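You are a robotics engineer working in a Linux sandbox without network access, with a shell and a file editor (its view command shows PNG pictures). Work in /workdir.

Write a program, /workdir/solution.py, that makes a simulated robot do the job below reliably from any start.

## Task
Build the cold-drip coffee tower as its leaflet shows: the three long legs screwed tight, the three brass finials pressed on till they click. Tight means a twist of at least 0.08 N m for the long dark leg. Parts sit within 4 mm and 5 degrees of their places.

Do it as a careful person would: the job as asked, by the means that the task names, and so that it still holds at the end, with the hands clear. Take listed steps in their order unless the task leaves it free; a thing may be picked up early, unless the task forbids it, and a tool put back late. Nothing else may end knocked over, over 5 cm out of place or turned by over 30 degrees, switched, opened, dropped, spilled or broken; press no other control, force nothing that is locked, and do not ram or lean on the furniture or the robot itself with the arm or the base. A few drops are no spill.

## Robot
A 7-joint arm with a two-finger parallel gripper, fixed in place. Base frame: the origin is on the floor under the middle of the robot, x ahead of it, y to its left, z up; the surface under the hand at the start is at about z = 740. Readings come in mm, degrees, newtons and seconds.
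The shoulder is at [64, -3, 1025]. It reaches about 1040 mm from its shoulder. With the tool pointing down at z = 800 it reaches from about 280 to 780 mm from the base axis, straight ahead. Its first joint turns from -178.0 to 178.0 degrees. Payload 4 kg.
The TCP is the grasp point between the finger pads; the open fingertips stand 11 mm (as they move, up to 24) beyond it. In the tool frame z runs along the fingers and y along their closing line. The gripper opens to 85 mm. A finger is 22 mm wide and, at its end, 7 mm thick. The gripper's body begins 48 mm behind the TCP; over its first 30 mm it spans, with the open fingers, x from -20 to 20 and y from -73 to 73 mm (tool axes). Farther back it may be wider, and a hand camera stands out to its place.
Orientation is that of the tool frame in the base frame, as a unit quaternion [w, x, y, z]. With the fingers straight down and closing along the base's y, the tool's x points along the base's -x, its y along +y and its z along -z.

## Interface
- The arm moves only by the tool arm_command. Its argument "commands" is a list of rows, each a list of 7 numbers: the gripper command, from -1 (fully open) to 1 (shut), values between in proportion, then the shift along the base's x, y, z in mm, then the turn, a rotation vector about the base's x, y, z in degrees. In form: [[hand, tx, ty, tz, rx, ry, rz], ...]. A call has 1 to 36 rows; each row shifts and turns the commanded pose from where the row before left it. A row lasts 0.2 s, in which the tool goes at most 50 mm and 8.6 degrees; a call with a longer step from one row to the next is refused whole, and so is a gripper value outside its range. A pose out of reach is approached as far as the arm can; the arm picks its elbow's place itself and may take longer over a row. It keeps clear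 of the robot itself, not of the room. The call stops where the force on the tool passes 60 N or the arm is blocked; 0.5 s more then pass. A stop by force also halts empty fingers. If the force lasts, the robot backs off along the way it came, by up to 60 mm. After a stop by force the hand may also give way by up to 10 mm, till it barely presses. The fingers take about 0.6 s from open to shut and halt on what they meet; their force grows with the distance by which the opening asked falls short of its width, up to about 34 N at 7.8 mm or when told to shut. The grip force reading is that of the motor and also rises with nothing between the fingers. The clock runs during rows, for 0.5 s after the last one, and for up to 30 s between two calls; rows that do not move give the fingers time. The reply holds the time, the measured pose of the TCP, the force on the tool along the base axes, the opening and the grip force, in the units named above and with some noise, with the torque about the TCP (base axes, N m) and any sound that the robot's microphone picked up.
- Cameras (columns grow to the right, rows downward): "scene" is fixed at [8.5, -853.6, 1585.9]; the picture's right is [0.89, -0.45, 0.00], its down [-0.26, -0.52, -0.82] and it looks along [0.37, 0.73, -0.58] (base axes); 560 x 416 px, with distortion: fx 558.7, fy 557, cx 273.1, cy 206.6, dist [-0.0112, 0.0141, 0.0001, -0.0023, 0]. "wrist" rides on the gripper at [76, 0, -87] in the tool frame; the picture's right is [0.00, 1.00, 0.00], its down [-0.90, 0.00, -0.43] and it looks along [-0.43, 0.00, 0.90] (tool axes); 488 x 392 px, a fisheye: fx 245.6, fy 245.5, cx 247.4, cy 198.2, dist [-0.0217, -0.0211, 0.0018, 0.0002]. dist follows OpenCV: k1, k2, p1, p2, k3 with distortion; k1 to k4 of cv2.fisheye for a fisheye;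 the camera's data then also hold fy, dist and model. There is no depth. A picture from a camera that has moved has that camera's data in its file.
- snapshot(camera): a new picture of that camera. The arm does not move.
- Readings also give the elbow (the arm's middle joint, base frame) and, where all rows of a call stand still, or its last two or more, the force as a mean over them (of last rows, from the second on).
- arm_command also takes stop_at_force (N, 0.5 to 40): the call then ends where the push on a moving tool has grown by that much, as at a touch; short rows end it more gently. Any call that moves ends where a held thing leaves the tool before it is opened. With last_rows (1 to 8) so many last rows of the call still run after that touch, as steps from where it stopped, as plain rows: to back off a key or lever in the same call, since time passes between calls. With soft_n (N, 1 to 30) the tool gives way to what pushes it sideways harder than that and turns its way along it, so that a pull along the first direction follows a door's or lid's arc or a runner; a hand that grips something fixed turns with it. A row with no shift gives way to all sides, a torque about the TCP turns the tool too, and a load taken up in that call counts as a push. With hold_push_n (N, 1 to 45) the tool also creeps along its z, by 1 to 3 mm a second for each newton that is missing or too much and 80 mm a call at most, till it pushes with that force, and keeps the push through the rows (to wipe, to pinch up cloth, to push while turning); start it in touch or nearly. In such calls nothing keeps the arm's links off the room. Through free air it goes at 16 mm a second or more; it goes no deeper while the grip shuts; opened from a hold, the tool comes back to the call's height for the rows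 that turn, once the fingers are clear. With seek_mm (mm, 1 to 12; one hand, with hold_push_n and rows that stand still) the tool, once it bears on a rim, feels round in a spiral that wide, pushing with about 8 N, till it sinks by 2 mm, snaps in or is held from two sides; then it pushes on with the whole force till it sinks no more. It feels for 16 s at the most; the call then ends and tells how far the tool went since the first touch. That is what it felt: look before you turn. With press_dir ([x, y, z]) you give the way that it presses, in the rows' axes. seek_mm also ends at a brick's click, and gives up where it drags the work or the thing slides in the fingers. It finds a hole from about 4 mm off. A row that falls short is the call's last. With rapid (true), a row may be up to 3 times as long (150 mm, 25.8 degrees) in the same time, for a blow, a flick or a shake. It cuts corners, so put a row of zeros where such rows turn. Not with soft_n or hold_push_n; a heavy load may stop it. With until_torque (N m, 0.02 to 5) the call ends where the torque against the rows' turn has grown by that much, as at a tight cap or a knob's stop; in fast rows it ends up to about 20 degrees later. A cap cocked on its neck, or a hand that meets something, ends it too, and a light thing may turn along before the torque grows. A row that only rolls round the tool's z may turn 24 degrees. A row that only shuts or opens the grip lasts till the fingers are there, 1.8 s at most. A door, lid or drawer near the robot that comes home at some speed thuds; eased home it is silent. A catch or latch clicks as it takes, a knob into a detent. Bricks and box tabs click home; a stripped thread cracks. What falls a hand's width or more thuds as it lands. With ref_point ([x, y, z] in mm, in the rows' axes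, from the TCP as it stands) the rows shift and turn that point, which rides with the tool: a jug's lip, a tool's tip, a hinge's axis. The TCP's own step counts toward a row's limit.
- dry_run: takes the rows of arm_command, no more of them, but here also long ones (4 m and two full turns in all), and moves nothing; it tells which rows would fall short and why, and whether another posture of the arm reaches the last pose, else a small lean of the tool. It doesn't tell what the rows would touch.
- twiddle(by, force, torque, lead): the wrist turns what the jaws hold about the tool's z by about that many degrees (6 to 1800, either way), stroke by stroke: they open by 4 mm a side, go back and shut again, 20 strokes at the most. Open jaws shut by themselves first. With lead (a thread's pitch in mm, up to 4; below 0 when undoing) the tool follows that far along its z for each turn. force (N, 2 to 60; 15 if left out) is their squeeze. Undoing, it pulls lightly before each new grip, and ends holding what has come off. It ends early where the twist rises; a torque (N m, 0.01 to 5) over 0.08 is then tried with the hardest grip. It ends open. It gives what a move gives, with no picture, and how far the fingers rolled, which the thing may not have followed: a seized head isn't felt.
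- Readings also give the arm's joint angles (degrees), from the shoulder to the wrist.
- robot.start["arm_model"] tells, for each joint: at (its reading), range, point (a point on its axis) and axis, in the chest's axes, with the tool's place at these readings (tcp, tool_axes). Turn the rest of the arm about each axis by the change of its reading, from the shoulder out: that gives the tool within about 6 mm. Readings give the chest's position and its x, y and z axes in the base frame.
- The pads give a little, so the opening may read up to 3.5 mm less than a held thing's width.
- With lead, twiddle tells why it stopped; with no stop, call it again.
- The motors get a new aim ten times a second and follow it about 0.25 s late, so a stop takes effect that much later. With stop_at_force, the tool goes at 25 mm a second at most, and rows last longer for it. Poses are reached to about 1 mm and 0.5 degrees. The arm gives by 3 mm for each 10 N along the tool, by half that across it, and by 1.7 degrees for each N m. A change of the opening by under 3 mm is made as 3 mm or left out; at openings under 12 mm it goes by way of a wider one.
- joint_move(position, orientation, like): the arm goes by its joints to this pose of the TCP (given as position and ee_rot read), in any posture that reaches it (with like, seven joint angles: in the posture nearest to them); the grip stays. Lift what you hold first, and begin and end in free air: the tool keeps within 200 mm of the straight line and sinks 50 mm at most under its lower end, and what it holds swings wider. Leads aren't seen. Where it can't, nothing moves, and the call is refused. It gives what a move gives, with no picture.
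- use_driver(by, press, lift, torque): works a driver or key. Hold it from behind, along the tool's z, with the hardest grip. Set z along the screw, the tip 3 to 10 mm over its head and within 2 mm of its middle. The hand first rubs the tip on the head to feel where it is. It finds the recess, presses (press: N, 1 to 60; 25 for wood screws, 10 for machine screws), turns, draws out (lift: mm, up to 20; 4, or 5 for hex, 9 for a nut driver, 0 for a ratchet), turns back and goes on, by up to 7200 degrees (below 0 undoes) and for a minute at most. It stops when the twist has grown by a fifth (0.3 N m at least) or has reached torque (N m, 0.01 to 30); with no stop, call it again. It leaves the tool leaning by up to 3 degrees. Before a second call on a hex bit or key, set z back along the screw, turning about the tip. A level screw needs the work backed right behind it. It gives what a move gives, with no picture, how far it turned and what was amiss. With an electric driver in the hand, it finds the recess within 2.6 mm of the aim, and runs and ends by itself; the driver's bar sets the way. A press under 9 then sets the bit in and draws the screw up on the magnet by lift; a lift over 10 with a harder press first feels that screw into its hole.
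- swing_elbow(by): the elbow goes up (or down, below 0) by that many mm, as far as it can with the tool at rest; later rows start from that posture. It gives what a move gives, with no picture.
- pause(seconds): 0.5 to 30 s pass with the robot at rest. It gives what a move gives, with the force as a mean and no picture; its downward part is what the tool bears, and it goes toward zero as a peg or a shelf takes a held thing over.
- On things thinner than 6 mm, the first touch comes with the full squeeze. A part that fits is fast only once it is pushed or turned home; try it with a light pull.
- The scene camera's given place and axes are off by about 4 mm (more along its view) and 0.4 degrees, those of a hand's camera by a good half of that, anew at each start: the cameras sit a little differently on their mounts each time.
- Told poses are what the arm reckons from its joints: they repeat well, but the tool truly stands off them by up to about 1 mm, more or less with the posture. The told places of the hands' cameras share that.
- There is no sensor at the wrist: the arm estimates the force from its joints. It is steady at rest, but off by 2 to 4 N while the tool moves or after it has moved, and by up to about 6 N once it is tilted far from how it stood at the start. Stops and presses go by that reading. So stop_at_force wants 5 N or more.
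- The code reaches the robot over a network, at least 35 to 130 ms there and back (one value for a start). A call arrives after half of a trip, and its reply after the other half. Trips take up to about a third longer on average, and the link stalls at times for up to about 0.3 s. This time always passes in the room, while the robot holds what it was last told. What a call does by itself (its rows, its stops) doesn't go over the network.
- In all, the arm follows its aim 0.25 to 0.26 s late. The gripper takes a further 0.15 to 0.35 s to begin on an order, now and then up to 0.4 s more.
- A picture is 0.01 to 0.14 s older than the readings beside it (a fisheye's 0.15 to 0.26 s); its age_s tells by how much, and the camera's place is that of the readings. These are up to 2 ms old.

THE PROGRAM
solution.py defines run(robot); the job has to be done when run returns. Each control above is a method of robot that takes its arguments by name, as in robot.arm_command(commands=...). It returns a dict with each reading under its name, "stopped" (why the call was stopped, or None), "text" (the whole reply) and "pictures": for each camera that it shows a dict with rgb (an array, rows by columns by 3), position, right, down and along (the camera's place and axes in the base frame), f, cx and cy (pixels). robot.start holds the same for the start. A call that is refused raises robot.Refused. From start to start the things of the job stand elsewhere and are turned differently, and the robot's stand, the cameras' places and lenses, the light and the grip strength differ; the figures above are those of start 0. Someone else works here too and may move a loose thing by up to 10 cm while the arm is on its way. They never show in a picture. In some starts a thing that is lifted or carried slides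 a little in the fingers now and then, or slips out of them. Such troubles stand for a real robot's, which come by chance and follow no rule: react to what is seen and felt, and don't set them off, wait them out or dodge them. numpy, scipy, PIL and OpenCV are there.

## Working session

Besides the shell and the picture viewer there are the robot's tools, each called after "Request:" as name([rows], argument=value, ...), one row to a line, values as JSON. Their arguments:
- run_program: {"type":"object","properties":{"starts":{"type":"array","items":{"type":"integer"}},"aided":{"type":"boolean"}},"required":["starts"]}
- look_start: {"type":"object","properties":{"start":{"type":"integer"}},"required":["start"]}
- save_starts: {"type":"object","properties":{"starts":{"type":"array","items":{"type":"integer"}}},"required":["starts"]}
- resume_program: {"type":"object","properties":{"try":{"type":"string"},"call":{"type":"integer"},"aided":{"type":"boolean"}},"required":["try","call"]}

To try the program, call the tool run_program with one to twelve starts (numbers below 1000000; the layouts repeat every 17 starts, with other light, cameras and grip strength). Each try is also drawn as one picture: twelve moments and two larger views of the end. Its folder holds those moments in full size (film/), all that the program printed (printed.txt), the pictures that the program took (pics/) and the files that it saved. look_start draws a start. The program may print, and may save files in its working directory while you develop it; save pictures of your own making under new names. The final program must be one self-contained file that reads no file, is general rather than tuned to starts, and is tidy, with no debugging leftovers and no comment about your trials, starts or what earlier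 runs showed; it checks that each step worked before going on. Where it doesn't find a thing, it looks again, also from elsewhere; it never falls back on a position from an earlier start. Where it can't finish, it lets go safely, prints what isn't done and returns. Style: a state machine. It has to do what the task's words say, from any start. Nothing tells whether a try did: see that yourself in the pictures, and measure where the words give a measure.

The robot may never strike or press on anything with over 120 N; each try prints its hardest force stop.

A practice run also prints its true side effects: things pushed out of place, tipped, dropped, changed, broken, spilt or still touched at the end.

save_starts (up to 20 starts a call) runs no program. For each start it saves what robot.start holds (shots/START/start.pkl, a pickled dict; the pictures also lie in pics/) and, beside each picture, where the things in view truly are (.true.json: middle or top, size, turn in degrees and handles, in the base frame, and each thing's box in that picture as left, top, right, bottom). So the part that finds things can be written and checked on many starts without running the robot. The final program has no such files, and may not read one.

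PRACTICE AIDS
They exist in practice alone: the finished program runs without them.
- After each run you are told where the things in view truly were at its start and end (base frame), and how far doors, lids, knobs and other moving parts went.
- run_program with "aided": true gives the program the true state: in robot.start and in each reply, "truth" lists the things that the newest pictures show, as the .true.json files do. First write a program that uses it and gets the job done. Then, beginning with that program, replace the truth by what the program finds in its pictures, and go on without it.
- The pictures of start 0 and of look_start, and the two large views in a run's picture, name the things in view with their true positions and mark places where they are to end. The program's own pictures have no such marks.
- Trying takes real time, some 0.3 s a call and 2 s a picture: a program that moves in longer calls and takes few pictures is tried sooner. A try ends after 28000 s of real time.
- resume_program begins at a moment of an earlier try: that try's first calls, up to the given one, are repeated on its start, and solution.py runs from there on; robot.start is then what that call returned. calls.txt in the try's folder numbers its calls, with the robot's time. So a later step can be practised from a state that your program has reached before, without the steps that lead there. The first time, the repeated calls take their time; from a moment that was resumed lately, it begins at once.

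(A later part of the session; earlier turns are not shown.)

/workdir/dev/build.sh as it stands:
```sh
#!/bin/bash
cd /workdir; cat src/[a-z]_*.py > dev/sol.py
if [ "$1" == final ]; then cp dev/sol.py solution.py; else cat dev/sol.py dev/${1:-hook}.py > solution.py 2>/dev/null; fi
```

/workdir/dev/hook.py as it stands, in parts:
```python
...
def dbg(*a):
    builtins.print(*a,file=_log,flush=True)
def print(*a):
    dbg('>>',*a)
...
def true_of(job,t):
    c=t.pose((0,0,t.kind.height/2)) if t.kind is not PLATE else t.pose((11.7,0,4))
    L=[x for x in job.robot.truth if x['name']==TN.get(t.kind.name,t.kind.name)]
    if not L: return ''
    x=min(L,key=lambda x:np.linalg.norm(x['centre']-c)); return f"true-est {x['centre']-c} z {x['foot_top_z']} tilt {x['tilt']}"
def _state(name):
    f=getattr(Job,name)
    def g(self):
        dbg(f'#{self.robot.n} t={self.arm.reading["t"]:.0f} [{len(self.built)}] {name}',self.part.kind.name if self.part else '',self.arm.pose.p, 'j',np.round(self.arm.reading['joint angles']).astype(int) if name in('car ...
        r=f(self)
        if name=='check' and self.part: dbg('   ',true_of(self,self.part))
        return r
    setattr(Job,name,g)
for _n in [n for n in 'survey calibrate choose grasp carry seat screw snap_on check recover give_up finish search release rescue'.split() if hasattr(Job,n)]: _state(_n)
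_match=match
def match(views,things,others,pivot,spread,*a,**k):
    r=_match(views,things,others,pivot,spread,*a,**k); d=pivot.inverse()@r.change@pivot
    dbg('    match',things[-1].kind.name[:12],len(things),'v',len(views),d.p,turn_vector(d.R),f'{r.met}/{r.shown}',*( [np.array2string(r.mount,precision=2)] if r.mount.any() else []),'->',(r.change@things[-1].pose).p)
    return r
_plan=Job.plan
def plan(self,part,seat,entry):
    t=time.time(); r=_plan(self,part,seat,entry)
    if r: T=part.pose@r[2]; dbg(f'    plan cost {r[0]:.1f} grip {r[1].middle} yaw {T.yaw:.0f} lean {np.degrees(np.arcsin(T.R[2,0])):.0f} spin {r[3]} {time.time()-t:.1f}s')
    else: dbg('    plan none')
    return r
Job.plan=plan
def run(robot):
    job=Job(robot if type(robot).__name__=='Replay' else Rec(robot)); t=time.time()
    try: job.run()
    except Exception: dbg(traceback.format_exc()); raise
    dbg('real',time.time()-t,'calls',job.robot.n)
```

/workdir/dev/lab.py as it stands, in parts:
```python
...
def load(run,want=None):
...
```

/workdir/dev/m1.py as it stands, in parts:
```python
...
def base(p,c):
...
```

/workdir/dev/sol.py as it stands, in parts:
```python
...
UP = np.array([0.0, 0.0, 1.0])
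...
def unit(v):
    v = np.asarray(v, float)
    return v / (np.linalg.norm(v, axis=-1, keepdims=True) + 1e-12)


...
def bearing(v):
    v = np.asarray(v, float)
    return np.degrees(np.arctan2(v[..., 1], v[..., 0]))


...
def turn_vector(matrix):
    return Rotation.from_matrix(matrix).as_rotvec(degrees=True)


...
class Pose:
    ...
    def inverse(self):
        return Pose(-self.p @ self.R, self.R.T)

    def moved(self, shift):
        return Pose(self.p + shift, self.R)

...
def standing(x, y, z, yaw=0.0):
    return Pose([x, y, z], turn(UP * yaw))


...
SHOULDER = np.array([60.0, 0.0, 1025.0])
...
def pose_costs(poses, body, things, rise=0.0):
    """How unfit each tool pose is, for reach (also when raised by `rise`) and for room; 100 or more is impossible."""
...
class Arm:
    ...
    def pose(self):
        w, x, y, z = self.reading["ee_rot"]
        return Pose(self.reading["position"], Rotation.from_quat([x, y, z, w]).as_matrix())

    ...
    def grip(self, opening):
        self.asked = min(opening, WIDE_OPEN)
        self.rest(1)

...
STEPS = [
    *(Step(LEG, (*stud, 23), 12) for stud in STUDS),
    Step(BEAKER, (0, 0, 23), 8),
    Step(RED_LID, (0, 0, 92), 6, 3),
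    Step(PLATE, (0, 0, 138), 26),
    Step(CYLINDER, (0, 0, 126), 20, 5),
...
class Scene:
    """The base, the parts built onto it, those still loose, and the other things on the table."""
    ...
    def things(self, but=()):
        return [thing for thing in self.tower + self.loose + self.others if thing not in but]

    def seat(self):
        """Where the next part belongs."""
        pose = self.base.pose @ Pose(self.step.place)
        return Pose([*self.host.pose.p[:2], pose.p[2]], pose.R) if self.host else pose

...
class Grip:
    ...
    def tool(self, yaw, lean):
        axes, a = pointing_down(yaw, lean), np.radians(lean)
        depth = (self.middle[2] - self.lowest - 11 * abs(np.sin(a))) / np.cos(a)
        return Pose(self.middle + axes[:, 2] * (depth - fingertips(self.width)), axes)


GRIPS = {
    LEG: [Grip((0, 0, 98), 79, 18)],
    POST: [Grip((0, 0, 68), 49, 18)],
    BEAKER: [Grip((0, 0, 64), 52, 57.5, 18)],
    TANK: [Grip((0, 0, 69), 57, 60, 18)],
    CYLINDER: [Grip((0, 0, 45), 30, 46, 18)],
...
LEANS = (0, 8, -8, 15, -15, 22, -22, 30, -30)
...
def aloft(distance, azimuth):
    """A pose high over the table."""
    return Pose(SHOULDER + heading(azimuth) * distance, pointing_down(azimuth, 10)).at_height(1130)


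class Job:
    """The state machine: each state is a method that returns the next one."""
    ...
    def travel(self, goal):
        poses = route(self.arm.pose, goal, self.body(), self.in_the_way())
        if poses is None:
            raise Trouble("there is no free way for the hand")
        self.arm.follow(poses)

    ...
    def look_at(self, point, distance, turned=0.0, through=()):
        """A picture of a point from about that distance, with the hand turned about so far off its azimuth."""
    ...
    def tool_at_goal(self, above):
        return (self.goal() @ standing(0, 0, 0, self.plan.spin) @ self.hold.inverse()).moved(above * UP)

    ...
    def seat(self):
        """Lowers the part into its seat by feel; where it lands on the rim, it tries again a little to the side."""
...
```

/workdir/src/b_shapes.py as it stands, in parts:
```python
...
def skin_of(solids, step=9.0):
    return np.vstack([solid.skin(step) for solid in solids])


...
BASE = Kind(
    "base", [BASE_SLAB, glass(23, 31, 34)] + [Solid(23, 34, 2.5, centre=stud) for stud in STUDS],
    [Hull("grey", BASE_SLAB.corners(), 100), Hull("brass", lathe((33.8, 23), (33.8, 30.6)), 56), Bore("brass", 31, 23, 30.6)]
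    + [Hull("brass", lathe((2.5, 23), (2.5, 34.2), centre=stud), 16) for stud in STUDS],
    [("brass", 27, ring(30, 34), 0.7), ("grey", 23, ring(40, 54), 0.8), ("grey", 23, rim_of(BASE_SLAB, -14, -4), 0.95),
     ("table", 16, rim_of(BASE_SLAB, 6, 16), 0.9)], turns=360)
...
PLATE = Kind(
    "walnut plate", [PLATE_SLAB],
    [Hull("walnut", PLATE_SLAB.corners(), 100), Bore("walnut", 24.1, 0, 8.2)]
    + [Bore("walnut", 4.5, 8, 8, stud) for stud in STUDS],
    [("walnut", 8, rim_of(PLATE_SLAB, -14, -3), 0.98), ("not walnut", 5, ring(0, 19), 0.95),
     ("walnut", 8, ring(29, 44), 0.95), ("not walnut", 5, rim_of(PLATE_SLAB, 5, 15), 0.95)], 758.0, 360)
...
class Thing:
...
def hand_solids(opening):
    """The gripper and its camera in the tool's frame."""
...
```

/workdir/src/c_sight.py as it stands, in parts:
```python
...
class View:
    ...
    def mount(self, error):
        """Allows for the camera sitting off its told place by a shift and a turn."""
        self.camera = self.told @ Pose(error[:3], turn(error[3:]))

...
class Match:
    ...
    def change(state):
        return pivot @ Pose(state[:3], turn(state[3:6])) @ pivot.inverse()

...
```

```bash
cd /workdir; cat src/e_scene.py src/f_plan.py
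```

```text
# ---------------------------------------------------------------- the tower, and what is where

@dataclass
class Step:
    """A part, its place in the base's frame, how deep it goes into its seat, and the step whose part seats it."""
    kind: Kind
    place: tuple
    entry: float
    host: int = None


STEPS = [
    *(Step(LEG, (*stud, 23), 12) for stud in STUDS),
    Step(BEAKER, (0, 0, 23), 8),
    Step(RED_LID, (0, 0, 92), 6, 3),
    Step(PLATE, (0, 0, 138), 26),
    Step(CYLINDER, (0, 0, 126), 20, 5),
    Step(FILTER, (0, 0, 130), 54, 6),
    *(Step(POST, (*stud, 146), 18, k) for k, stud in enumerate(STUDS)),
    Step(PLATE, (0, 0, 231), 19),
    *(Step(FINIAL, (*stud, 239.5), 11, 8 + k) for k, stud in enumerate(STUDS)),
    Step(TANK, (0, 0, 227), 12, 11),
    Step(BLUE_LID, (0, 0, 301), 6, 15),
    Step(VALVE, (0, 0, 232), 85, 16),
]


class Scene:
    """The base, the parts built onto it, those still loose, and the other things on the table."""

    def __init__(self):
        self.base, self.built, self.loose, self.others = None, [], [], []
        self.table = None

    @property
    def tower(self):
        return [self.base, *self.built] if self.base else []

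    @property
    def step(self):
        return STEPS[len(self.built)]

    @property
    def host(self):
        return None if self.step.host is None else self.built[self.step.host]

    def things(self, but=()):
        return [thing for thing in self.tower + self.loose + self.others if thing not in but]

    def seat(self):
        """Where the next part belongs."""
        pose = self.base.pose @ Pose(self.step.place)
        return Pose([*self.host.pose.p[:2], pose.p[2]], pose.R) if self.host else pose

    def fit(self, views, group, spread, searches=(9, 5, 3, 2)):
        pivot = standing(*group[-1].pose.p)
        return match(views, group, self.things(but=group), pivot, spread, searches)

    def refine(self, views, thing, spread=(8, 8, 0, 0, 0, 4), searches=(9, 5, 3, 2)):
        """Moves a thing to where the views show it; tells whether they do."""
        result = self.fit(views, [thing], np.multiply(spread, (1, 1, 1, 1, 1, bool(thing.kind.turns))), searches)
        if result.good:
            thing.pose = result.change @ thing.pose
        return result.good

    def follow_tower(self, views, searches=(9, 5, 3, 2)):
        """Moves the tower to where the views show its upper parts; tells whether they do."""
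        level = max(thing.pose.p[2] for thing in self.tower) - 100
        upper = [thing for thing in self.tower if thing.pose.p[2] + thing.kind.height > level]
        result = self.fit(views, upper, (8, 8, 0, 0, 0, 4), searches)
        if result.good:
            for thing in self.tower:
                thing.pose = result.change @ thing.pose
        return result.good

    def find_tower(self, views):
        """Searches the views for the tower, by its top plate or else by its base."""
        top = [thing for thing in self.tower if thing.kind in (BASE, PLATE)][-1]
        likeness, pose = Chart(views, top.pose.p, 260, 3.0).find(top.kind, z=top.pose.p[2])[0]
        if likeness < 0.3:
            return False
        change = pose @ top.pose.inverse()
        for thing in self.tower:
            thing.pose = change @ thing.pose
        return self.follow_tower(views, (14, 9, 5, 3, 2))

    def room(self, xy, but=()):
        """How far places on the table lie from all known things."""
        points = np.insert(xy, 2, TABLE, axis=-1)
        return np.min([solid.beside(frame.inverse()(points)) for thing in self.things(but)
                       for frame, solid in thing.obstacles()], axis=0)

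    def nearest_views(self, views, thing):
        showing = [view for view in views if sample(view.open, view.project([[thing.middle]]))[0, 0] > 0.99]
        return sorted(showing, key=lambda view: np.linalg.norm(view.camera.p - thing.middle))[:3]

    def find_others(self, views):
        """Finds the rack, the stand and the leaflet, and notes where the table is bare."""
        self.table = Chart(views, self.base.pose.p, 600, 4.0)
        facing = self.base.pose.yaw + np.arange(-30, 31, 3)
        for kind, yaws in ((RACK, None), (STAND, None), (LEAFLET, facing)):
            likeness, pose = self.table.find(kind, yaws=yaws)[0]
            if likeness > 0.4:
                self.others = [thing for thing in self.others if thing.kind is not kind] + [Thing(kind, pose)]

    def drop_gone(self, views, things):
        """Follows loose things that the views show, and forgets those that they show to be gone."""
        for thing in things:
            result = self.fit(self.nearest_views(views, thing), [thing], (4, 4, 0, 0, 0, 2 * bool(thing.kind.turns)))
            if result.shown >= 25 and not result.good:
                self.loose.remove(thing)

    def find_missing(self, views):
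        """Searches the views for the parts that are neither built in nor known."""
        to_do = [step.kind for step in STEPS[len(self.built):]]
        fine, coarse = (Chart(views, self.base.pose.p, 560, cell) for cell in (2.0, 4.0))
        for kind in (PLATE, LEG, POST, VALVE, RED_LID, BLUE_LID, CYLINDER, FILTER, BEAKER, TANK, FINIAL):
            wanted = to_do.count(kind) - sum(thing.kind is kind for thing in self.loose)
            if wanted <= 0:
                continue
            chart = coarse if kind is PLATE else fine
            holders = [thing for thing in self.others if (kind, thing.kind) in ((LEG, RACK), (POST, RACK), (VALVE, STAND))]
            found = []
            for likeness, pose in chart.find(kind, wanted + 2, allowed=self.room(chart.xy, but=holders) > 4):
                thing = Thing(kind, pose)
                if likeness > 0.3 and self.refine(self.nearest_views(views, thing), thing, searches=(6, 4, 2)):
                    found.append(thing)
            self.loose += found[:wanted]

    def free_spots(self, part):
        """Bare places on the table that are well within reach, the best first."""
        xy, size = self.table.xy, int((part.kind.reach + 30) / 2)
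        bare = cv2.blur(self.table.layer("table", TABLE)[0], (size, size)) > 0.9
        room = self.room(xy, but=[part]) - part.kind.reach
        cost = (np.linalg.norm(xy - part.pose.p[:2], axis=-1) / 10 + np.maximum(80 - room, 0) + 1000 * (~bare | (room < 20))
                + np.maximum(np.abs(np.linalg.norm(xy - SHOULDER[:2], axis=-1) - 470) - 120, 0))
        for _ in range(4):
            if cost.min() < 1000:
                spot = xy[np.unravel_index(cost.argmin(), cost.shape)]
                cost = cost + 1000 * (np.linalg.norm(xy - spot, axis=-1) < 70)
                yield standing(*spot, TABLE, part.pose.yaw)


# ---------------------------------------------------------------- choosing a grip

@dataclass
class Grip:
    """A way to hold a thing: the point between the pads and the lowest level of the fingertips, in the thing's frame."""
    middle: tuple
    lowest: float
    width: float
    play: float = 20.0
    yaws: tuple = tuple(range(0, 360, 15))
    cost: float = 0.0

    def tool(self, yaw, lean):
        axes, a = pointing_down(yaw, lean), np.radians(lean)
        depth = (self.middle[2] - self.lowest - 11 * abs(np.sin(a))) / np.cos(a)
        return Pose(self.middle + axes[:, 2] * (depth - fingertips(self.width)), axes)


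GRIPS = {
    LEG: [Grip((0, 0, 98), 79, 18)],
    POST: [Grip((0, 0, 68), 49, 18)],
    BEAKER: [Grip((0, 0, 64), 52, 57.5, 18)],
    TANK: [Grip((0, 0, 69), 57, 60, 18)],
    CYLINDER: [Grip((0, 0, 45), 30, 46, 18)],
    RED_LID: [Grip((0, 0, 12), 7.5, 57.5, 18)],
    BLUE_LID: [Grip((0, 0, 12), 7.5, 60, 18)],
    FILTER: [Grip((0, 0, 63), 57, 13)],
    FINIAL: [Grip((0, 0, 9), 2.6, 19, 16)],
    VALVE: [Grip((0, 0, 98), 91, 18)],
    PLATE: [Grip((0, -48.2, 4), -4, 52, 14, (0, 180)), Grip((0, 48.2, 4), -4, 52, 14, (0, 180)),
            Grip((-35.6, 0, 5), 0.5, 28, 12, (90, 270), 3.0)],
}
LEANS = (0, 8, -8, 15, -15, 22, -22, 30, -30)


@dataclass
class Plan:
    """The grip, the tool's pose in the part's frame, and by how much the part is turned in its seat."""
    grip: Grip
    tool: Pose
    spin: float


def clutter(scene, part, grip, tool):
    """A cost for the outer fingertip at a plate coming down where the table was not seen to be bare."""
    if part.kind is not PLATE:
        return 0.0
    outward = unit(part.pose.R @ np.multiply(grip.middle, (1, 1, 0)))
    spot = tool((0, 0, fingertips(grip.width))) + outward * (grip.width / 2 + grip.play / 2 + 6)
    near = np.linalg.norm(scene.table.xy - spot[:2], axis=-1) < 8
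    return 6.0 * (scene.table.layer("table", TABLE + 4)[0][near].sum() < 0.25 * near.sum())


def make_plan(scene, part, seat, entry):
    """The best way to take a part from where it is to a seat; None if there is none."""
    rims = [thing for thing in scene.built[-1:] if thing.kind in (BEAKER, TANK) and thing is scene.host]
    things = scene.things(but=[part, *rims])
    options = []
    for lean, grip in product(LEANS, GRIPS[part.kind]):
        if options and min(option[0] for option in options) < abs(lean) / 8:
            break
        tools = [grip.tool(yaw, lean) for yaw in grip.yaws]
        picks = pose_costs([part.pose @ tool for tool in tools], skin_of(hand_solids(grip.width + grip.play)),
                           scene.things(but=[part]) if part.pose.p[2] < TABLE + 50 else things,
                           part.kind.height - grip.lowest + 20)
        seats = pose_costs([seat @ tool for tool in tools], skin_of(hand_solids(grip.width + 10)), things, entry + 25)
        for k, tool in enumerate(tools):
            j = k if part.kind.turns else int(seats.argmin())
            cost = picks[k] + seats[j] + grip.cost + abs(lean) / 8 + clutter(scene, part, grip, part.pose @ tool)
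            if cost < 100:
                options.append((cost, Plan(grip, tool, grip.yaws[j] - grip.yaws[k])))
    for _, plan in sorted(options, key=lambda option: option[0])[:12]:
        body = np.vstack([skin_of(hand_solids(plan.grip.width)), plan.tool.inverse()(skin_of(part.kind.solids))])
        above = seat @ standing(0, 0, entry + 25, plan.spin) @ plan.tool
        if route(part.pose @ plan.tool, above, body, scene.things(but=[part])):
            return plan
    return None
```

```bash
cd /workdir; cat src/g_job.py
```

```text
# ---------------------------------------------------------------- the job

CAMERA = np.array([76.0, 0.0, -87.0])
SWEEP = [(330, a) for a in (-65, -35, -5, 25, 55)] + [(560, a) for a in (55, 31, 7, -17, -41, -65)]
THREAD = 4.0
PECKS = [np.zeros(3), *(1.3 * heading(np.arange(0, 360, 60))), *(2.6 * heading(np.arange(30, 360, 60)))]
PATIENCE = 8


def aloft(distance, azimuth):
    """A pose high over the table."""
    return Pose(SHOULDER + heading(azimuth) * distance, pointing_down(azimuth, 10)).at_height(1130)


class Job:
    """The state machine: each state is a method that returns the next one."""

    def __init__(self, robot):
        self.robot, self.arm, self.scene = robot, Arm(robot), Scene()
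        self.table_colour, self.mount_error = np.array([140.0, 170.0, 155.0]), None
        self.views = []
        self.part = self.plan = self.shelf = None
        self.hold = self.held_width = None
        self.troubles = 0

    def run(self):
        state = self.survey
        while state:
            try:
                state = state()
            except (Trouble, self.robot.Refused) as trouble:
                print(f"trouble with part {len(self.scene.built) + 1}: {trouble}")
                self.troubles += 1
                state = self.recover if self.troubles <= PATIENCE else self.give_up

    # ---- moving and looking

    def in_the_way(self):
        return self.scene.things(but=[self.part] if self.hold else [])

    def body(self):
        points = skin_of(hand_solids(max(self.arm.opening, 8)))
        return np.vstack([points, self.hold(skin_of(self.part.kind.solids))]) if self.hold else points

    def travel(self, goal):
        poses = route(self.arm.pose, goal, self.body(), self.in_the_way())
        if poses is None:
            raise Trouble("there is no free way for the hand")
        self.arm.follow(poses)

    def picture(self):
        self.arm.rest()
        view = View(self.robot.snapshot(camera="wrist")["pictures"]["wrist"], self.table_colour)
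        self.table_colour = view.table_colour
        if self.mount_error is not None:
            view.mount(self.mount_error)
        view.hide(self.arm.pose, hand_solids(self.arm.opening))
        return view

    def look_at(self, point, distance, turned=0.0, through=()):
        """A picture of a point from about that distance, with the hand turned about so far off its azimuth."""
        sight = np.array([-np.sin(np.radians(20)), 0, np.cos(np.radians(20))])
        poses, costs = [], []
        for farther, roll, lean in product((0, 60, 130), range(-135, 136, 15), (0, 12, 25, 40, -15)):
            axes = pointing_down(bearing(point - SHOULDER) + roll, lean)
            poses.append(Pose(point - axes @ (sight * (distance + farther) + CAMERA), axes))
            costs.append(farther / 40 + abs(roll - turned) / 15 + abs(lean) / 12)
        body, things = self.body(), self.in_the_way()
        around = point + 14 * heading(np.arange(0, 360, 60))
        for k in np.argsort(costs):
            pose = poses[k]
            if (slack(pose.p, pose.R) > 6 and not blocked(around, pose(CAMERA), self.scene.things(through)).any()
                    and pose_costs([pose], body, things)[0] < 4 and route(self.arm.pose, pose, body, things)):
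                self.travel(pose)
                return self.picture()
        raise Trouble("there is no place to look from")

    def take_stock(self):
        """Brings what is known of the table up to date with the latest views."""
        self.scene.drop_gone(self.views, list(self.scene.loose))
        for view, thing in product(self.views, self.scene.built):
            view.hide(thing.pose, [solid for solid in thing.kind.solids if thing.kind in (PLATE, LEG, POST)])
        self.scene.find_missing(self.views)

    # ---- the part in the hand

    def goal(self):
        return self.shelf or self.scene.seat()

    def entry(self):
        return 0.0 if self.shelf else self.scene.step.entry

    def tool_at_goal(self, above):
        return (self.goal() @ standing(0, 0, 0, self.plan.spin) @ self.hold.inverse()).moved(above * UP)

    def height_over_goal(self):
        return self.arm.pose(self.hold.p)[2] - self.goal().p[2]

    def holds(self):
        return bool(self.hold) and abs(self.arm.opening - self.held_width) < 1.8

    def inspect_hold(self, spread=(1, 0.3, 6, 0.3, 1.5, 1)):
        """Takes a picture, makes sure that the part is in the fingers and follows it where it has slid."""
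        view, tool = self.picture(), self.arm.pose
        if not self.holds():
            raise Trouble(f"the {self.part.kind.name} has slipped out of the fingers")
        self.part.pose = tool @ self.hold
        spread = np.multiply(spread, (1, 1, 1, 1, 1, bool(self.part.kind.turns)))
        pivot = Pose(self.part.pose(self.plan.grip.middle), tool.R)
        for searches in ((4, 3, 2, 2), (18, 12, 7, 4, 2, 2)):
            result = match([view], [self.part], self.in_the_way(), pivot, spread, searches)
            if result.share > 0.65 and result.good:
                self.part.pose = result.change @ self.part.pose
                self.hold = tool.inverse() @ self.part.pose
                break
        view.hide(self.part.pose, self.part.kind.solids)
        return view

    def let_go(self):
        self.arm.ease_off()
        self.part.pose, self.hold = self.arm.pose @ self.hold, None
        self.arm.grip(self.plan.grip.width + 10)

    def clear_part(self):
        """Raises the fingers till they are over the part."""
        top = self.part.pose(skin_of(self.part.kind.solids))[:, 2].max()
        self.arm.rise(max(top + 12 - self.arm.pose(self.body())[:, 2].min(), 10))

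    # ---- states

    def survey(self):
        """Sweeps the camera over the table and finds the tower and the parts."""
        self.travel(aloft(330, bearing(self.arm.pose.p - SHOULDER)))
        self.arm.grip(WIDE_OPEN)
        self.arm.unfold(aloft(*SWEEP[0]).moved(20 * UP))
        self.views = []
        for place in SWEEP:
            self.arm.follow([aloft(*place)], 45)
            self.views.append(self.picture())
        if not self.scene.built:
            likeness, pose = Chart(self.views, (520, 0), 680, 4.0).find(BASE)[0]
            if likeness < 0.4:
                raise Trouble("the base is not to be seen")
            self.scene.base = Thing(BASE, pose)
        elif not self.scene.follow_tower(self.views) and not self.scene.find_tower(self.views):
            raise Trouble("the tower is not to be seen")
        self.scene.find_others(self.views)
        if self.mount_error is None:
            return self.calibrate
        self.take_stock()
        return self.choose

    def calibrate(self):
        """Looks at the base from several sides, to learn how the camera sits on the hand."""
        scene = self.scene
        self.arm.raise_elbow()
        self.take_stock()
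        views = [self.look_at(scene.base.pose((5, 0, 30)), distance, turned, [scene.base])
                 for distance, turned in ((300, -105), (210, -75), (190, -15), (290, 15), (210, 60), (250, 105))]
        result = match(views, [scene.base], scene.things(but=[scene.base]), scene.base.pose, (10, 10, 0, 0, 0, 5),
                       (14, 9, 5, 3, 2, 2), (3, 3, 3, 0.5, 0.5, 0.5))
        if result.share < 0.6:
            raise Trouble("the base is not where it was")
        scene.base.pose, self.mount_error = result.change @ scene.base.pose, result.mount
        self.views += views
        for view in self.views:
            view.mount(self.mount_error)
        scene.loose = []
        self.take_stock()
        return self.choose

    def choose(self):
        """Picks out the next part, has a look at it and plans how to take it."""
        scene, self.shelf = self.scene, None
        if len(scene.built) == len(STEPS):
            return self.finish
        kind, seat = scene.step.kind, scene.seat()
        candidates = [thing for thing in scene.loose if thing.kind is kind]
        if not candidates:
            self.part = None
            raise Trouble(f"no {kind.name} is to be seen")
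        self.part = part = min(candidates, key=lambda thing: np.linalg.norm(thing.pose.p - seat.p))
        self.arm.raise_elbow()
        self.arm.grip(WIDE_OPEN)
        if not scene.refine([self.look_at(part.middle, 230 + kind.height / 2, through=[part])], part):
            raise Trouble(f"the {kind.name} is not where it was")
        self.plan = make_plan(scene, part, seat, scene.step.entry)
        spots = scene.free_spots(part)
        while self.plan is None:
            self.shelf = next(spots, None)
            if self.shelf is None:
                raise Trouble(f"the hand cannot get at the {kind.name}")
            self.plan = make_plan(scene, part, self.shelf, 0)
        return self.grasp

    def grasp(self):
        """Hovers over the part, looks closely, goes down and grips it."""
        part, grip = self.part, self.plan.grip
        rise = (part.kind.height - grip.lowest + 15) * UP
        self.arm.grip(grip.width + grip.play)
        self.travel((part.pose @ self.plan.tool).moved(rise))
        if not self.scene.refine([self.picture()], part, (4, 4, 0, 0, 0, 2), (8, 5, 3, 2)):
            raise Trouble(f"the {part.kind.name} is not where it was")
        target = part.pose @ self.plan.tool
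        self.arm.settle(target.moved(rise))
        if self.arm.feel(target.p - self.arm.pose.p, 9.0, 4.0):
            raise Trouble(f"the fingers met something on their way to the {part.kind.name}")
        self.arm.settle(target, (0, 0, fingertips(grip.width)))
        self.arm.grip(grip.width - 5)
        self.arm.rest(1)
        if abs(self.arm.opening - grip.width + 0.3) > 2.5:
            raise Trouble(f"the fingers did not close on the {part.kind.name}")
        hold = self.arm.pose.inverse() @ part.pose
        self.hold, self.held_width = hold.moved((0, -hold(grip.middle)[1], 0)), self.arm.opening
        self.inspect_hold((1.5, 0.3, 0.5, 0.3, 0.5, 2))
        return self.carry

    def carry(self):
        """Lifts the part, takes it over its seat and measures both."""
        self.arm.rise(20, 4.0)
        if self.part.kind is PLATE and not self.shelf:
            aside = -165 * unit(self.scene.base.pose.R @ np.multiply(self.plan.grip.middle, (1, 1, 0)))
            self.travel(self.tool_at_goal(self.entry() + 70).moved(aside))
            self.find_seat(self.inspect_hold())
        self.travel(self.tool_at_goal(self.entry() + 25))
        view = self.inspect_hold()
        if self.part.kind is not PLATE and not self.shelf:
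            self.find_seat(view)
        return self.seat

    def find_seat(self, view):
        if not self.scene.follow_tower([view]):
            raise Trouble("the tower is not where it was")

    def seat(self):
        """Lowers the part into its seat by feel; where it lands on the rim, it tries again a little to the side."""
        rest = THREAD if self.part.kind is LEG and not self.shelf else 0.0
        self.arm.heard = ""
        for peck in PECKS:
            above = self.tool_at_goal(self.entry() + 3).moved(peck)
            self.arm.settle(above, self.hold.p)
            self.arm.feel(-(self.height_over_goal() - rest + 6) * UP)
            if self.height_over_goal() > rest + 2:
                self.arm.press(10)
            if self.height_over_goal() > rest + 2.5:
                self.arm.ease_off()
                self.inspect_hold()
            if not self.holds():
                raise Trouble(f"the {self.part.kind.name} has slipped out of the fingers")
            if self.height_over_goal() <= rest + 2.5:
                break
            self.arm.rise(self.entry() + 3 - self.height_over_goal(), 4.0)
        else:
            raise Trouble(f"the {self.part.kind.name} does not go into its seat")
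        self.let_go()
        if self.shelf:
            self.clear_part()
            return self.search if self.troubles else self.choose
        return {LEG: self.screw, FINIAL: self.snap_on}.get(self.part.kind, self.check)

    def screw(self):
        """Turns the leg down its stud till the twist rises, then nips it up till it slips in the hardest grip."""
        seat, grip = self.scene.seat(), GRIPS[LEG][0]
        start = Pose(seat.p) @ grip.tool(bearing(seat.p - SHOULDER) + 60, 0)
        turned = 0.0
        for _ in range(6):
            above = start.moved(max(THREAD - turned / 360, 0) * UP)
            self.arm.follow([above])
            self.arm.settle(above)
            rolled, tight = self.arm.twiddle(520, 0.14)
            turned += rolled
            if tight and (turned > 1300 or rolled < 20):
                break
        else:
            raise Trouble("the leg does not come tight")
        self.arm.grip(0)
        self.arm.send([(0, 0, 0, 0, 0, -4)] * 6 + [np.zeros(6)] * 2)
        self.arm.grip(grip.width + 10)
        self.part.pose = seat
        return self.check

    def snap_on(self):
        """Presses the finial with the shut fingertips, harder and harder, till it clicks."""
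        self.clear_part()
        self.arm.grip(0)
        above = Pose(self.scene.seat()((0, 0, FINIAL.height + fingertips(0) + 6)), pointing_down(self.arm.pose.yaw))
        self.arm.follow([above.moved(10 * UP)])
        self.arm.settle(above, (0, 0, fingertips(0)))
        self.arm.feel(-12 * UP)
        for _ in range(32):
            if "snap" in self.arm.heard or self.arm.force[2] > 53:
                break
            self.arm.send([(0, 0, -2, 0, 0, 0), np.zeros(6)])
        self.arm.send([(0, 0, 10, 0, 0, 0)] * 4)
        if "snap" not in self.arm.heard:
            raise Trouble("the finial has not clicked")
        return self.check

    def check(self):
        """Looks from two sides whether the part sits where it belongs."""
        scene, part = self.scene, self.part
        self.clear_part()
        self.arm.grip(WIDE_OPEN)
        views = [self.look_at(part.pose((0, 0, part.kind.height)), 180, turned, [part]) for turned in (-45, 45)]
        scene.follow_tower(views, (12, 7, 4, 2))
        seat = scene.seat()
        part.pose = seat
        if not scene.refine(views, part, (3, 3, 3, 3, 3, 2)):
            raise Trouble(f"the {part.kind.name} is not to be seen in its place")
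        off = np.linalg.norm(part.middle - seat((0, 0, part.kind.height / 2)))
        if off > 3.5 or part.pose.tilt > 4:
            raise Trouble(f"the {part.kind.name} sits {off:.0f} mm and {part.pose.tilt:.0f} degrees off its place")
        part.pose = standing(*part.middle[:2], seat.p[2], seat.yaw)
        scene.loose.remove(part)
        scene.built.append(part)
        self.troubles = 0
        return self.choose

    def recover(self):
        """Gets clear, then tries again with what is still in the hand, or looks for what is not."""
        self.arm.rest()
        if self.holds():
            if self.troubles > 1 and self.part.kind is not VALVE:
                self.shelf = next(self.scene.free_spots(self.part), None)
            self.arm.rise(self.entry() + 10)
            return self.carry
        if self.hold:
            self.scene.loose.remove(self.part)
            self.part.pose, self.hold = standing(*self.arm.pose.p[:2], TABLE), None
        self.arm.grip(self.arm.opening + 8)
        self.arm.rise(50)
        return self.search if self.part else self.survey

    def search(self):
        """Looks round the place where the part was last seen, and over the whole table if it is not there."""
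        scene, kind = self.scene, self.part.kind
        self.arm.grip(WIDE_OPEN)
        self.views = [self.look_at(self.part.middle, 330, turned, [self.part]) for turned in (-75, 0, 75)]
        self.take_stock()
        if self.troubles > 1 or sum(t.kind is kind for t in scene.things()) < sum(s.kind is kind for s in STEPS):
            return self.survey
        return self.choose

    def give_up(self):
        print("not done:", ", ".join(step.kind.name for step in STEPS[len(self.scene.built):]))
        return None

    def finish(self):
        self.travel(aloft(330, bearing(self.arm.pose.p - SHOULDER)))
        print("the tower is built")
        return None


def run(robot):
    Job(robot).run()
```

```bash
cd /workdir; cat dev/brief.sh dev/lab.py dev/t8.py dev/replay.py dev/data.py; sed -n 1,30p dev/t1.py
```

```text
#!/bin/bash
# brief.sh run_dir from_step [to_step]
awk -v a=$2 -v b=${3:-99} '/^#/{s=$3; gsub(/[\[\]]/,"",s); s+=0} s>=a&&s<=b' /workdir/runs/$1/log.txt | sed -E 's/ +/ /g; s/\[ /[/g; s/-0\. /0. /g; s/\[-?0\. 0\. -?0\. ?\] //; s/ j $//; s/arm_command //; s/stopped in row/row/' | cut -c1-${W:-190}
"""offline helpers: pictures of a run with their context"""
import re,sys,time,glob,os
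import numpy as np, cv2
from sol import *
from replay import records
from common import save
np.set_printoptions(precision=2,suppress=True,linewidth=200)
NAMES={'walnut plate':PLATE,'long dark leg':LEG,'short black post':POST,'brass finial':FINIAL,'red banded beaker':BEAKER,'blue banded tank':TANK,'green flanged cylinder':CYLINDER,'stalked filter disc':FILTER,'valve pin':VALVE,'red funnel lid':RED_LID,'blue tank lid':BLUE_LID}
def find_run(run):
    return os.path.basename(glob.glob(f'/workdir/runs/{run}*')[0]) if not os.path.exists(f'/workdir/runs/{run}') else run
def load(run,want=None):
    run=find_run(run); log=open(f'/workdir/runs/{run}/log.txt').read()
    m=re.findall(r'\d+/\d+ \[([^\]]*)\] ->',log); mount=np.array(m[-1].split(),float) if m else np.zeros(6)
    states=[(int(a),int(b),c,d.strip()) for a,b,c,d in re.findall(r'^#(\d+) t=\d+ \[(\d+)\] (\w+) ([a-z ]*)',log,re.M)]
    out={}; tc=np.array([140,170,155.]); last=None
    for n,(name,k,o) in enumerate(records(run)):
        if name!='snapshot':
            if 'position' in o: last=o
            continue
        if k.get('camera')!='wrist': continue
        st=[s for s in states if s[0]<n][-1]
        if want and not want(n,*st[1:]): continue
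        v=View(o['pictures']['wrist'],tc); tc=v.table_colour; v.mount(mount)
        w,x,y,z=last['ee_rot']; v.tool=Pose(last['position'],Rotation.from_quat([x,y,z,w]).as_matrix()); v.opening=last['opening']
        v.hide(v.tool,hand_solids(v.opening)); v.n=n; v.step,v.state,v.part=st[1:]; v.truth=o.get('truth'); v.run=run; v.mnt=mount
        out[n]=v
    return out
def true_things(v,kind=None):
    T=v.truth['things'] if isinstance(v.truth,dict) else v.truth
    return [Thing(NAMES[t['name']],standing(*t['centre'][:2],t['foot_top_z'][0],t['yaw'])) for t in T if t['name'] in NAMES and (kind is None or NAMES[t['name']] is kind)]
def overlay(v,things,half=60,sc=4,centre=None,dots=True):
    rgb=(v.picture['rgb']*(0.75+0.25*v.open[...,None])).astype(np.uint8)
    im=cv2.resize(rgb,None,fx=sc,fy=sc,interpolation=cv2.INTER_CUBIC); al=[]
    for t in things:
        for o in t.kind.outlines:
            P=t.pose(o.edge(t.pose.inverse()(v.camera.p))[0])
            for u in (v.project(P)+.5)*sc-.5:
                if dots: cv2.circle(im,(int(round(u[0])),int(round(u[1]))),1,(255,0,255),-1)
                al.append(u)
    m=(np.min(al,0)+np.max(al,0))/2 if centre is None else np.array(centre)*sc
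    im=cv2.getRectSubPix(im,(int(2*half*sc),int(2*half*sc)),(float(int(m[0])),float(int(m[1]))))
    cv2.putText(im,f'{getattr(v,"run","")[9:]}#{getattr(v,"n","")}',(3,14),0,0.5,(255,255,0),1); return im
def sheet(ims,cols,name='/workdir/tmp/a.png'):
    ims=list(ims)
    while len(ims)%cols: ims.append(ims[0]*0)
    save(name,np.vstack([np.hstack(ims[i:i+cols]) for i in range(0,len(ims),cols)]))
def fitdims(groups,params,searches=(6,4,3,2,2),zs=0.01,verbose=True,others=None):
    """groups: [(views, thing)], params: [(object, attr)] or lists of them"""
    params=[p if isinstance(p,list) else [p] for p in params]
    def bump(p,d):
        for o,a in p:
            if callable(o): o(d)
            else: setattr(o,a,getattr(o,a)+d)
    for p in params: bump(p,.0137)
    N=len(params); M=N+4*len(groups)+1; sw=0.0
    for search in searches:
        A=[];b=[];shown=0;tag=[]
        for g,(views,t) in enumerate(groups):
            for v in views:
                for oi,o in enumerate(t.kind.outlines):
                    eye=t.pose.inverse()(v.camera.p); P,al,out=o.edge(eye)
                    if not len(P): continue
                    W=t.pose(P); u=v.project(W); nr=unit(v.project(t.pose(P+.1*al))-u)[:,::-1]*(1,-1); nr*=np.sign(((v.project(t.pose(P+.1*out))-u)*nr).sum(1))[:,None]
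                    vis=sample(v.open,u[None])[0]>.99
                    if others: vis&=~blocked(t.pose(P+out),v.camera.p,others(v,t))
                    off,f=find_edges(v,u,nr,o.colour,search); J=np.zeros((len(P),M)); ok=True
                    for i,p in enumerate(params):
                        bump(p,.002); Q=o.edge(eye)[0]; bump(p,-.002)
                        if len(Q)!=len(P): ok=False; break
                        J[:,i]=((v.project(t.pose(Q))-u)*nr).sum(1)/.002
                    if not ok: continue
                    for i in range(3): J[:,N+4*g+i]=((v.project(W+.01*np.eye(3)[i])-u)*nr).sum(1)/.01
                    J[:,N+4*g+3]=((v.project(t.pose(P@turn(UP*.01).T))-u)*nr).sum(1)/.01*bool(t.kind.turns)
                    J[:,-1]=not isinstance(o,Band); k=vis&f&(np.abs(J).max(1)<50)
                    A.append(J[k]); b.append((off-J[:,-1]*sw)[k]); shown+=vis.sum(); tag+=[oi]*k.sum()
        A=np.vstack(A);b=np.concatenate(b);x=np.zeros(M); pri=np.r_[np.full(N,3.),np.tile([5,5,zs,3],len(groups)),.3]**-2.
        for sc in np.linspace(search/2,.6,6):
            Wt=A.T/(1+((b-A@x)/sc)**2); H=Wt@A+np.diag(pri); x=np.linalg.solve(H,Wt@b-np.r_[np.zeros(M-1),sw/.09])
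        for p,d in zip(params,x): bump(p,d)
        for g,(_,t) in enumerate(groups): t.pose=Pose(t.pose.p+x[N+4*g:N+4*g+3],turn(UP*x[N+4*g+3])@t.pose.R)
        sw+=x[-1]
    r=b-A@x; sd=np.sqrt(np.diag(np.linalg.inv(H))); tag=np.array(tag)
    if verbose:
        print(groups[0][1].kind.name,f'met {(np.abs(r)<1).sum()}/{shown} swell {sw:.2f}',' '.join(f'{type(p[0][0]).__name__}.{p[0][1]}={p[0][0](0) if callable(p[0][0]) else getattr(*p[0]):.2f}±{s:.2f}' for p,s in zip(params,sd)),'per outline',[f'{(np.abs(r[tag==i])<1).sum()}/{(tag==i).sum()}' for i in np.unique(tag)])
# stock taking and planning on the 17 surveys
from lab import *
import sol
from t1 import views,K
from data import truth,survey
for k in map(int,sys.argv[1:]):
    t0=time.time(); V=views(survey(k)); T=truth(k); sc=Scene()
    l,p=Chart(V,(520,0),680,4.0).find(BASE)[0]; sc.base=Thing(BASE,p); sc.follow_tower(V[:11]); sc.find_others(V)
    sc.find_missing(V); s=f'{k} '+' '.join(f'{t.kind.name[:4]}{sc.base.pose.inverse()(t.pose.p)[:2].round()}{wrap(t.pose.yaw-sc.base.pose.yaw):.0f}' for t in sc.others)
    for n,kind in K.items():
        mine=[t for t in sc.loose if t.kind is kind]; need=sum(x.kind is kind for x in STEPS)
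        e=max(min([np.linalg.norm((t.pose((11.6,0,0)) if kind is PLATE else t.pose.p)[:2]-q[:2]) for t in mine],default=999) for q in T[n])
        if e>6 or len(mine)!=need: s+=f' !{n} {len(mine)}/{need} e{e:.0f}'
    print(s,f'{time.time()-t0:.0f}s',flush=True)
    import pickle; sc.table.layer('table',TABLE); sc.table.layer('table',TABLE+4); sc.table.views=[]; sc.table.layers={a:b for a,b in sc.table.layers.items() if a[0]=='table'}
    pickle.dump((sc.base.pose,[(t.kind.name,t.pose) for t in sc.loose],[(t.kind.name,t.pose) for t in sc.others],sc.table),open(f'/workdir/tmp/scene{k}.pkl','wb'))
import sys,pickle,os
class Refused(Exception): pass
class End(BaseException): pass
def records(run):
    with open(f'/workdir/runs/{run}/rec.pkl','rb') as f:
        while True:
            try: yield pickle.load(f)
            except EOFError: return
class Replay:
    Refused=Refused
    def __init__(s,run): s.it=records(run); s.start=next(s.it)[2]; s.n=0; s.truth={}
    def __getattr__(s,name):
        def call(**k):
            try: n,kk,o=next(s.it)
            except StopIteration: raise End('end')
            if n!=name: raise End(f'diverged at {s.n}: {name} vs {n}')
            s.n+=1; return o
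        return call
import sys,glob,json; sys.path.insert(0,'/workdir/dev')
from common import *
SH={'walnut plate':'plate','long dark leg':'leg','short black post':'post','brass finial':'finial','red banded beaker':'beaker','blue banded tank':'tank','green flanged cylinder':'cylinder','stalked filter disc':'filter','valve pin':'valve','red funnel lid':'red lid','blue tank lid':'blue lid'}
def truth(k):
    out={}
    for c in ('scene','wrist'):
        for x in json.load(open(f'/workdir/shots/{k%17}/pics/000_{c}.true.json'))['things']:
            if x['name'] not in SH: continue
            L=out.setdefault(SH[x['name']],[]); p=(*x['centre'][:2],x['yaw'])
            if p not in L: L.append(p)
    return out
def pics(run):
    out=[]
    for f in sorted(glob.glob(f'/workdir/runs/{run}/pics/*_wrist.png'))[1:]:
        d=json.load(open(f[:-4]+'.json')); d['rgb']=cv2.imread(f)[...,::-1].copy(); out.append(d)
    return out
def survey(k): return pics(f'{11 if k<9 else 12:03d}_start{k}')
import sys,time
from data import truth,survey,save
from sol import *
def views(pics,opening=85):
    out=[]; tc=np.array([140,170,155.])
    for d in pics:
        v=View(d,tc); tc=v.table_colour
        camtool=Pose([76,0,-87],np.array([[0,1,0],[-.9026,0,-.4305],[-.4305,0,.9026]]).T)
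        v.tool=v.told@camtool.inverse(); v.hide(v.tool,hand_solids(opening)); out.append(v)
    return out
K={'red lid':RED_LID,'blue lid':BLUE_LID,'beaker':BEAKER,'tank':TANK,'cylinder':CYLINDER,'filter':FILTER,'finial':FINIAL,'valve':VALVE,'leg':LEG,'post':POST,'plate':PLATE}
if __name__=='__main__':
  for k in map(int,sys.argv[1:]):
    t0=time.time(); V=views(survey(k)); T=truth(k)
    if k==3: save('/workdir/tmp/a.png',(V[7].picture['rgb']*(0.5+0.5*V[7].open[...,None])+60*(1-V[7].open[...,None])).astype(np.uint8))
    ch=Chart(V,(520,0),680,4.0); b=ch.find(BASE,2); B=b[0][1]
    s=f'{k} base {B.p[:2].round()} {B.yaw:.0f} {b[0][0]:.2f}/{b[1][0]:.2f}'
    for kind in (RACK,STAND):
        f=ch.find(kind,2); s+=f' {kind.name} {B.inverse()(f[0][1].p)[:2].round()} {wrap(f[0][1].yaw-B.yaw):.0f} {f[0][0]:.2f}/{f[1][0]:.2f}'
    print(s); s='   '
    fine=Chart(V,B.p,560,2.0)
    for n,kind in K.items():
        c=3 if n in('finial','leg','post') else 2 if n=='plate' else 1
        f=(ch if n=='plate' else fine).find(kind,c+1)
        e=max(min(np.linalg.norm(p.p[:2]-t[:2]) for _,p in f[:c]) for t in T[n])
        s+=f' {n[:4]} {f[c-1][0]:.2f}/{f[c][0]:.2f} e{e:.0f}'
    print(s,f'{time.time()-t0:.0f}s',flush=True)
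```

```bash
cd /workdir; python3 - <<'EOF'
s=open('dev/hook.py').read()
i=s.index("def _state(name):"); j=s.index("def run(robot):")
new='''def _state(name):
    f=getattr(Job,name)
    def g(self):
        dbg(f'#{self.robot.n} t={self.arm.reading["t"]:.0f} [{len(self.scene.built)}] {name}',self.part.kind.name if self.part else '',self.arm.pose.p, 'j',np.round(self.arm.reading['joint angles']).astype(int) if name in('carry','seat') else '')
        r=f(self)
        if name=='check' and self.part: dbg('   ',true_of(self,self.part))
        if name in('calibrate','survey','search'): dbg('    loose',len(self.scene.loose),'missing',[k.name for k in set(s.kind for s in STEPS) if sum(t.kind is k for t in self.scene.things())<sum(s.kind is k for s in STEPS)],[t.kind.name for t in self.scene.others])
        return r
    setattr(Job,name,g)
for _n in [n for n in 'survey calibrate choose grasp carry seat screw snap_on check recover give_up finish search release rescue right upend'.split() if hasattr(Job,n)]: _state(_n)
_match=match; _quiet=[0]
def match(views,things,others,pivot,spread,*a,**k):
    r=_match(views,things,others,pivot,spread,*a,**k); d=pivot.inverse()@r.change@pivot
    if not _quiet[0]: dbg('    match',things[-1].kind.name[:12],len(things),'v',len(views),d.p,turn_vector(d.R),f'{r.met}/{r.shown}',*( [np.array2string(r.mount,precision=2)] if r.mount.any() else []),'->',(r.change@things[-1].pose).p)
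    return r
_stock=Job.take_stock
def take_stock(self,*a,**k):
    _quiet[0]=1
    try: return _stock(self,*a,**k)
    finally: _quiet[0]=0
Job.take_stock=take_stock
_plan=make_plan
def make_plan(scene,part,seat,*a,**k):
    t=time.time(); r=_plan(scene,part,seat,*a,**k)
    if r: T=part.pose@r.tool; dbg(f'    plan grip {r.grip.middle} yaw {T.yaw:.0f} lean {np.degrees(np.arcsin(T.R[2,0])):.0f} spin {r.spin} {time.time()-t:.1f}s')
    else: dbg('    plan none')
    return r
'''
s=s[:i]+new+s[j:]
s=s.replace("""    L=[x for x in job.robot.truth if""","""    T=job.robot.truth; T=T['things'] if isinstance(T,dict) and 'things' in T else T
    L=[x for x in T if""")
open('dev/hook.py','w').write(s)
EOF
dev/build.sh; cat > dev/t9.py <<'EOF'
# plan feasibility on saved scenes
from lab import *
import pickle,sol
KN={k.name:k for k in vars(sol).values() if isinstance(k,Kind)}
def scene_of(k):
    b,loose,others,table=pickle.load(open(f'/workdir/tmp/scene{k}.pkl','rb'))
    sc=Scene(); sc.base=Thing(BASE,b); sc.loose=[Thing(KN[n],p) for n,p in loose]; sc.others=[Thing(KN[n],p) for n,p in others]; sc.table=table
    return sc
class FakeArm:
    def __init__(s): s.pose=aloft(400,0); s.opening=85
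    def follow(s,poses,pace=0): s.pose=poses[-1]
class FakeRobot: start={}; Refused=Trouble
if __name__=='__main__':
  for k in map(int,sys.argv[1:]):
    t0=time.time(); sc=scene_of(k); s=f'{k}:'
    job=Job(FakeRobot()); job.arm=FakeArm(); job.scene=sc; job.picture=lambda:None
    def look(tag,*a,**kw):
        global s
        try: job.look_at(*a,**kw)
        except Trouble as e: s+=f' !{tag}'
    for d,tn in ((300, -105), (210, -75), (190, -15), (290, 15), (210, 60), (250, 105)): look('cal',sc.base.pose((5,0,30)),d,tn,[sc.base])
    for i,st in enumerate(STEPS):
        c=[t for t in sc.loose if t.kind is st.kind]; seat=sc.seat()
        if not c: s+=f' [{i} missing]'; sc.built.append(Thing(st.kind,seat)); continue
        part=min(c,key=lambda t:np.linalg.norm(t.pose.p-seat.p))
        job.arm.opening=85
        look(f'look{i}',part.middle,230+st.kind.height/2,through=[part])
        p=make_plan(sc,part,seat,st.entry)
        if p is None: s+=f' [{i} NONE]'
        else:
            T=part.pose@p.tool; lean=np.degrees(np.arcsin(T.R[2,0]))
            if abs(lean)>1 or p.grip.cost: s+=f' {i}:{lean:.0f}'+('*' if p.grip.cost else '')
            job.arm.pose=(seat@standing(0,0,0,p.spin)@p.tool).moved(40*UP)
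            if st.kind is PLATE:
                job.part=part; job.hold=p.tool.inverse(); job.plan=p; job.arm.opening=p.grip.width; job.arm.pose=T.moved(20*UP)
                aside = -165 * unit(sc.base.pose.R @ np.multiply(p.grip.middle, (1, 1, 0)))
                try: job.travel(job.tool_at_goal(st.entry+70).moved(aside)); job.travel(job.tool_at_goal(st.entry+25))
                except Trouble: s+=f' !aside{i}'
                job.hold=None
        part.pose=seat; job.arm.opening=85
        for tn in (-45,45): look(f'check{i}',part.pose((0,0,part.kind.height)),180,tn,[part])
        sc.loose.remove(part); sc.built.append(part)
    print(s,f'{time.time()-t0:.0f}s',flush=True)
EOF
cd dev; export OMP_NUM_THREADS=1; (python3 t9.py 0 1 2 3 4 5 6 7 8 > ../tmp/p1.txt 2>&1 &  python3 t9.py 9 10 11 12 13 14 15 16 > ../tmp/p2.txt 2>&1; wait); cat ../tmp/p1.txt ../tmp/p2.txt
```

```text
0: 3:-8 4:-15 5:8 12:-8 13:-15 14:-15 44s
1: 3:-8 4:-15 6:8 12:-15 13:-8 [17 missing] 40s
2: 3:-8 4:-15 7:-8 44s
3: 3:-8 4:-15 5:15 [12 NONE] [13 NONE] 14:15 16:8 17:15 44s
4: 3:-8 4:-15 7:8 12:-15 13:-8 16:-8 51s
5: 3:-8 4:-15 13:-22 14:-8 17:8 53s
6: 3:-8 4:-15 12:-15 13:-15 52s
7: 3:-8 4:-8 14:-8 16:-8 46s
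8: 3:-8 4:15 5:8 12:-15 17:8 47s
9: 0:8 [3 NONE] 4:-8 5:22 6:-8 7:15 8:8 [12 NONE] 13:-8 14:15 17:15 45s
10: 1:8 2:8 3:-8 4:22 7:15 17:15 42s
11: 3:-8 4:15 11:8 12:-15 13:-8 14:-8 !look17 17:8 41s
12: 3:-8 4:-15 5:15 8:8 12:22 16:8 17:15 46s
13: 3:-8 4:-15 13:-15 [15 missing] [17 missing] 41s
14: 3:-8 4:-15 7:22 17:8 48s
15: 3:-8 4:-15 5:8 13:-8 17:15 47s
16: 3:-8 4:-15 5:22 12:-8 13:-8 14:8 17:8 45s
```

```bash
cd /workdir/dev; cat > t10.py <<'EOF'
from t9 import *
def why(k,i):
    sc=scene_of(k)
    for j,st in enumerate(STEPS[:i+1]):
        c=[t for t in sc.loose if t.kind is st.kind]; seat=sc.seat()
        part=min(c,key=lambda t:np.linalg.norm(t.pose.p-seat.p))
        if j==i: break
        part.pose=seat; sc.loose.remove(part); sc.built.append(part)
    print(k,i,'part',part.pose.p,'r',np.linalg.norm((part.pose.p-SHOULDER)[:2]),'az',bearing(part.pose.p-SHOULDER),'base',sc.base.pose.p,sc.base.pose.yaw,'rel',sc.base.pose.inverse()(part.pose.p))
    grip=GRIPS[part.kind][0]; things=sc.things(but=[part])
    for lean in LEANS:
        tools=[grip.tool(y,lean) for y in grip.yaws]
        pk=pose_costs([part.pose@t for t in tools],skin_of(hand_solids(grip.width+grip.play)),things,part.kind.height-grip.lowest+20)
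        se=pose_costs([seat@t for t in tools],skin_of(hand_solids(grip.width+10)),things,st.entry+25)
        print('  ',lean,'pick',pk.min().round(1),(pk<100).sum(),'seat',se.min().round(1),(se<100).sum())
why(3,12); why(9,3); why(9,12)
EOF
python3 t10.py
```

```text
3 12 part [696.47 292.42 740.  ] r 700.434997726746 az 24.675750891107597 base [577.12 297.25 740.  ] 0.09252485203244572 rel [119.34  -5.02   0.  ]
   0 pick 105.5 0 seat 103.9 0
   8 pick 104.5 0 seat 5.7 11
   -8 pick 103.7 0 seat 7.6 8
   15 pick 104.7 0 seat 5.6 11
   -15 pick 104.1 0 seat 6.9 8
   22 pick 105.2 0 seat 5.7 11
   -22 pick 104.6 0 seat 6.7 8
   30 pick 103.1 0 seat 5.7 12
   -30 pick 104.9 0 seat 6.5 10
9 3 part [739.51 350.2  740.  ] r 764.4438846404552 az 27.265515044535135 base [629.38 198.   740.  ] 0.1167624619574467 rel [110.44 151.97   0.  ]
   0 pick 112.0 0 seat 8.0 1
   8 pick 107.8 0 seat 106.0 0
   -8 pick 111.8 0 seat 5.9 3
   15 pick 0.2 6 seat 106.3 0
   -15 pick 3.0 3 seat 108.6 0
   22 pick 0.0 8 seat 106.2 0
   -22 pick 1.6 6 seat 103.8 0
   30 pick 0.2 9 seat 103.7 0
   -30 pick 1.2 6 seat 104.7 0
9 12 part [753.06 159.14 740.  ] r 711.0987593091613 az 12.932029559725686 base [629.38 198.   740.  ] 0.1167624619574467 rel [123.61 -39.12   0.  ]
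   0 pick 108.2 0 seat 109.7 0
   8 pick 105.9 0 seat 5.8 9
   -8 pick 105.3 0 seat 8.1 6
   15 pick 104.5 0 seat 5.6 11
   -15 pick 104.1 0 seat 7.1 8
   22 pick 103.8 0 seat 5.7 11
   -22 pick 103.3 0 seat 6.8 8
   30 pick 103.3 0 seat 5.7 11
   -30 pick 104.7 0 seat 6.6 9
```

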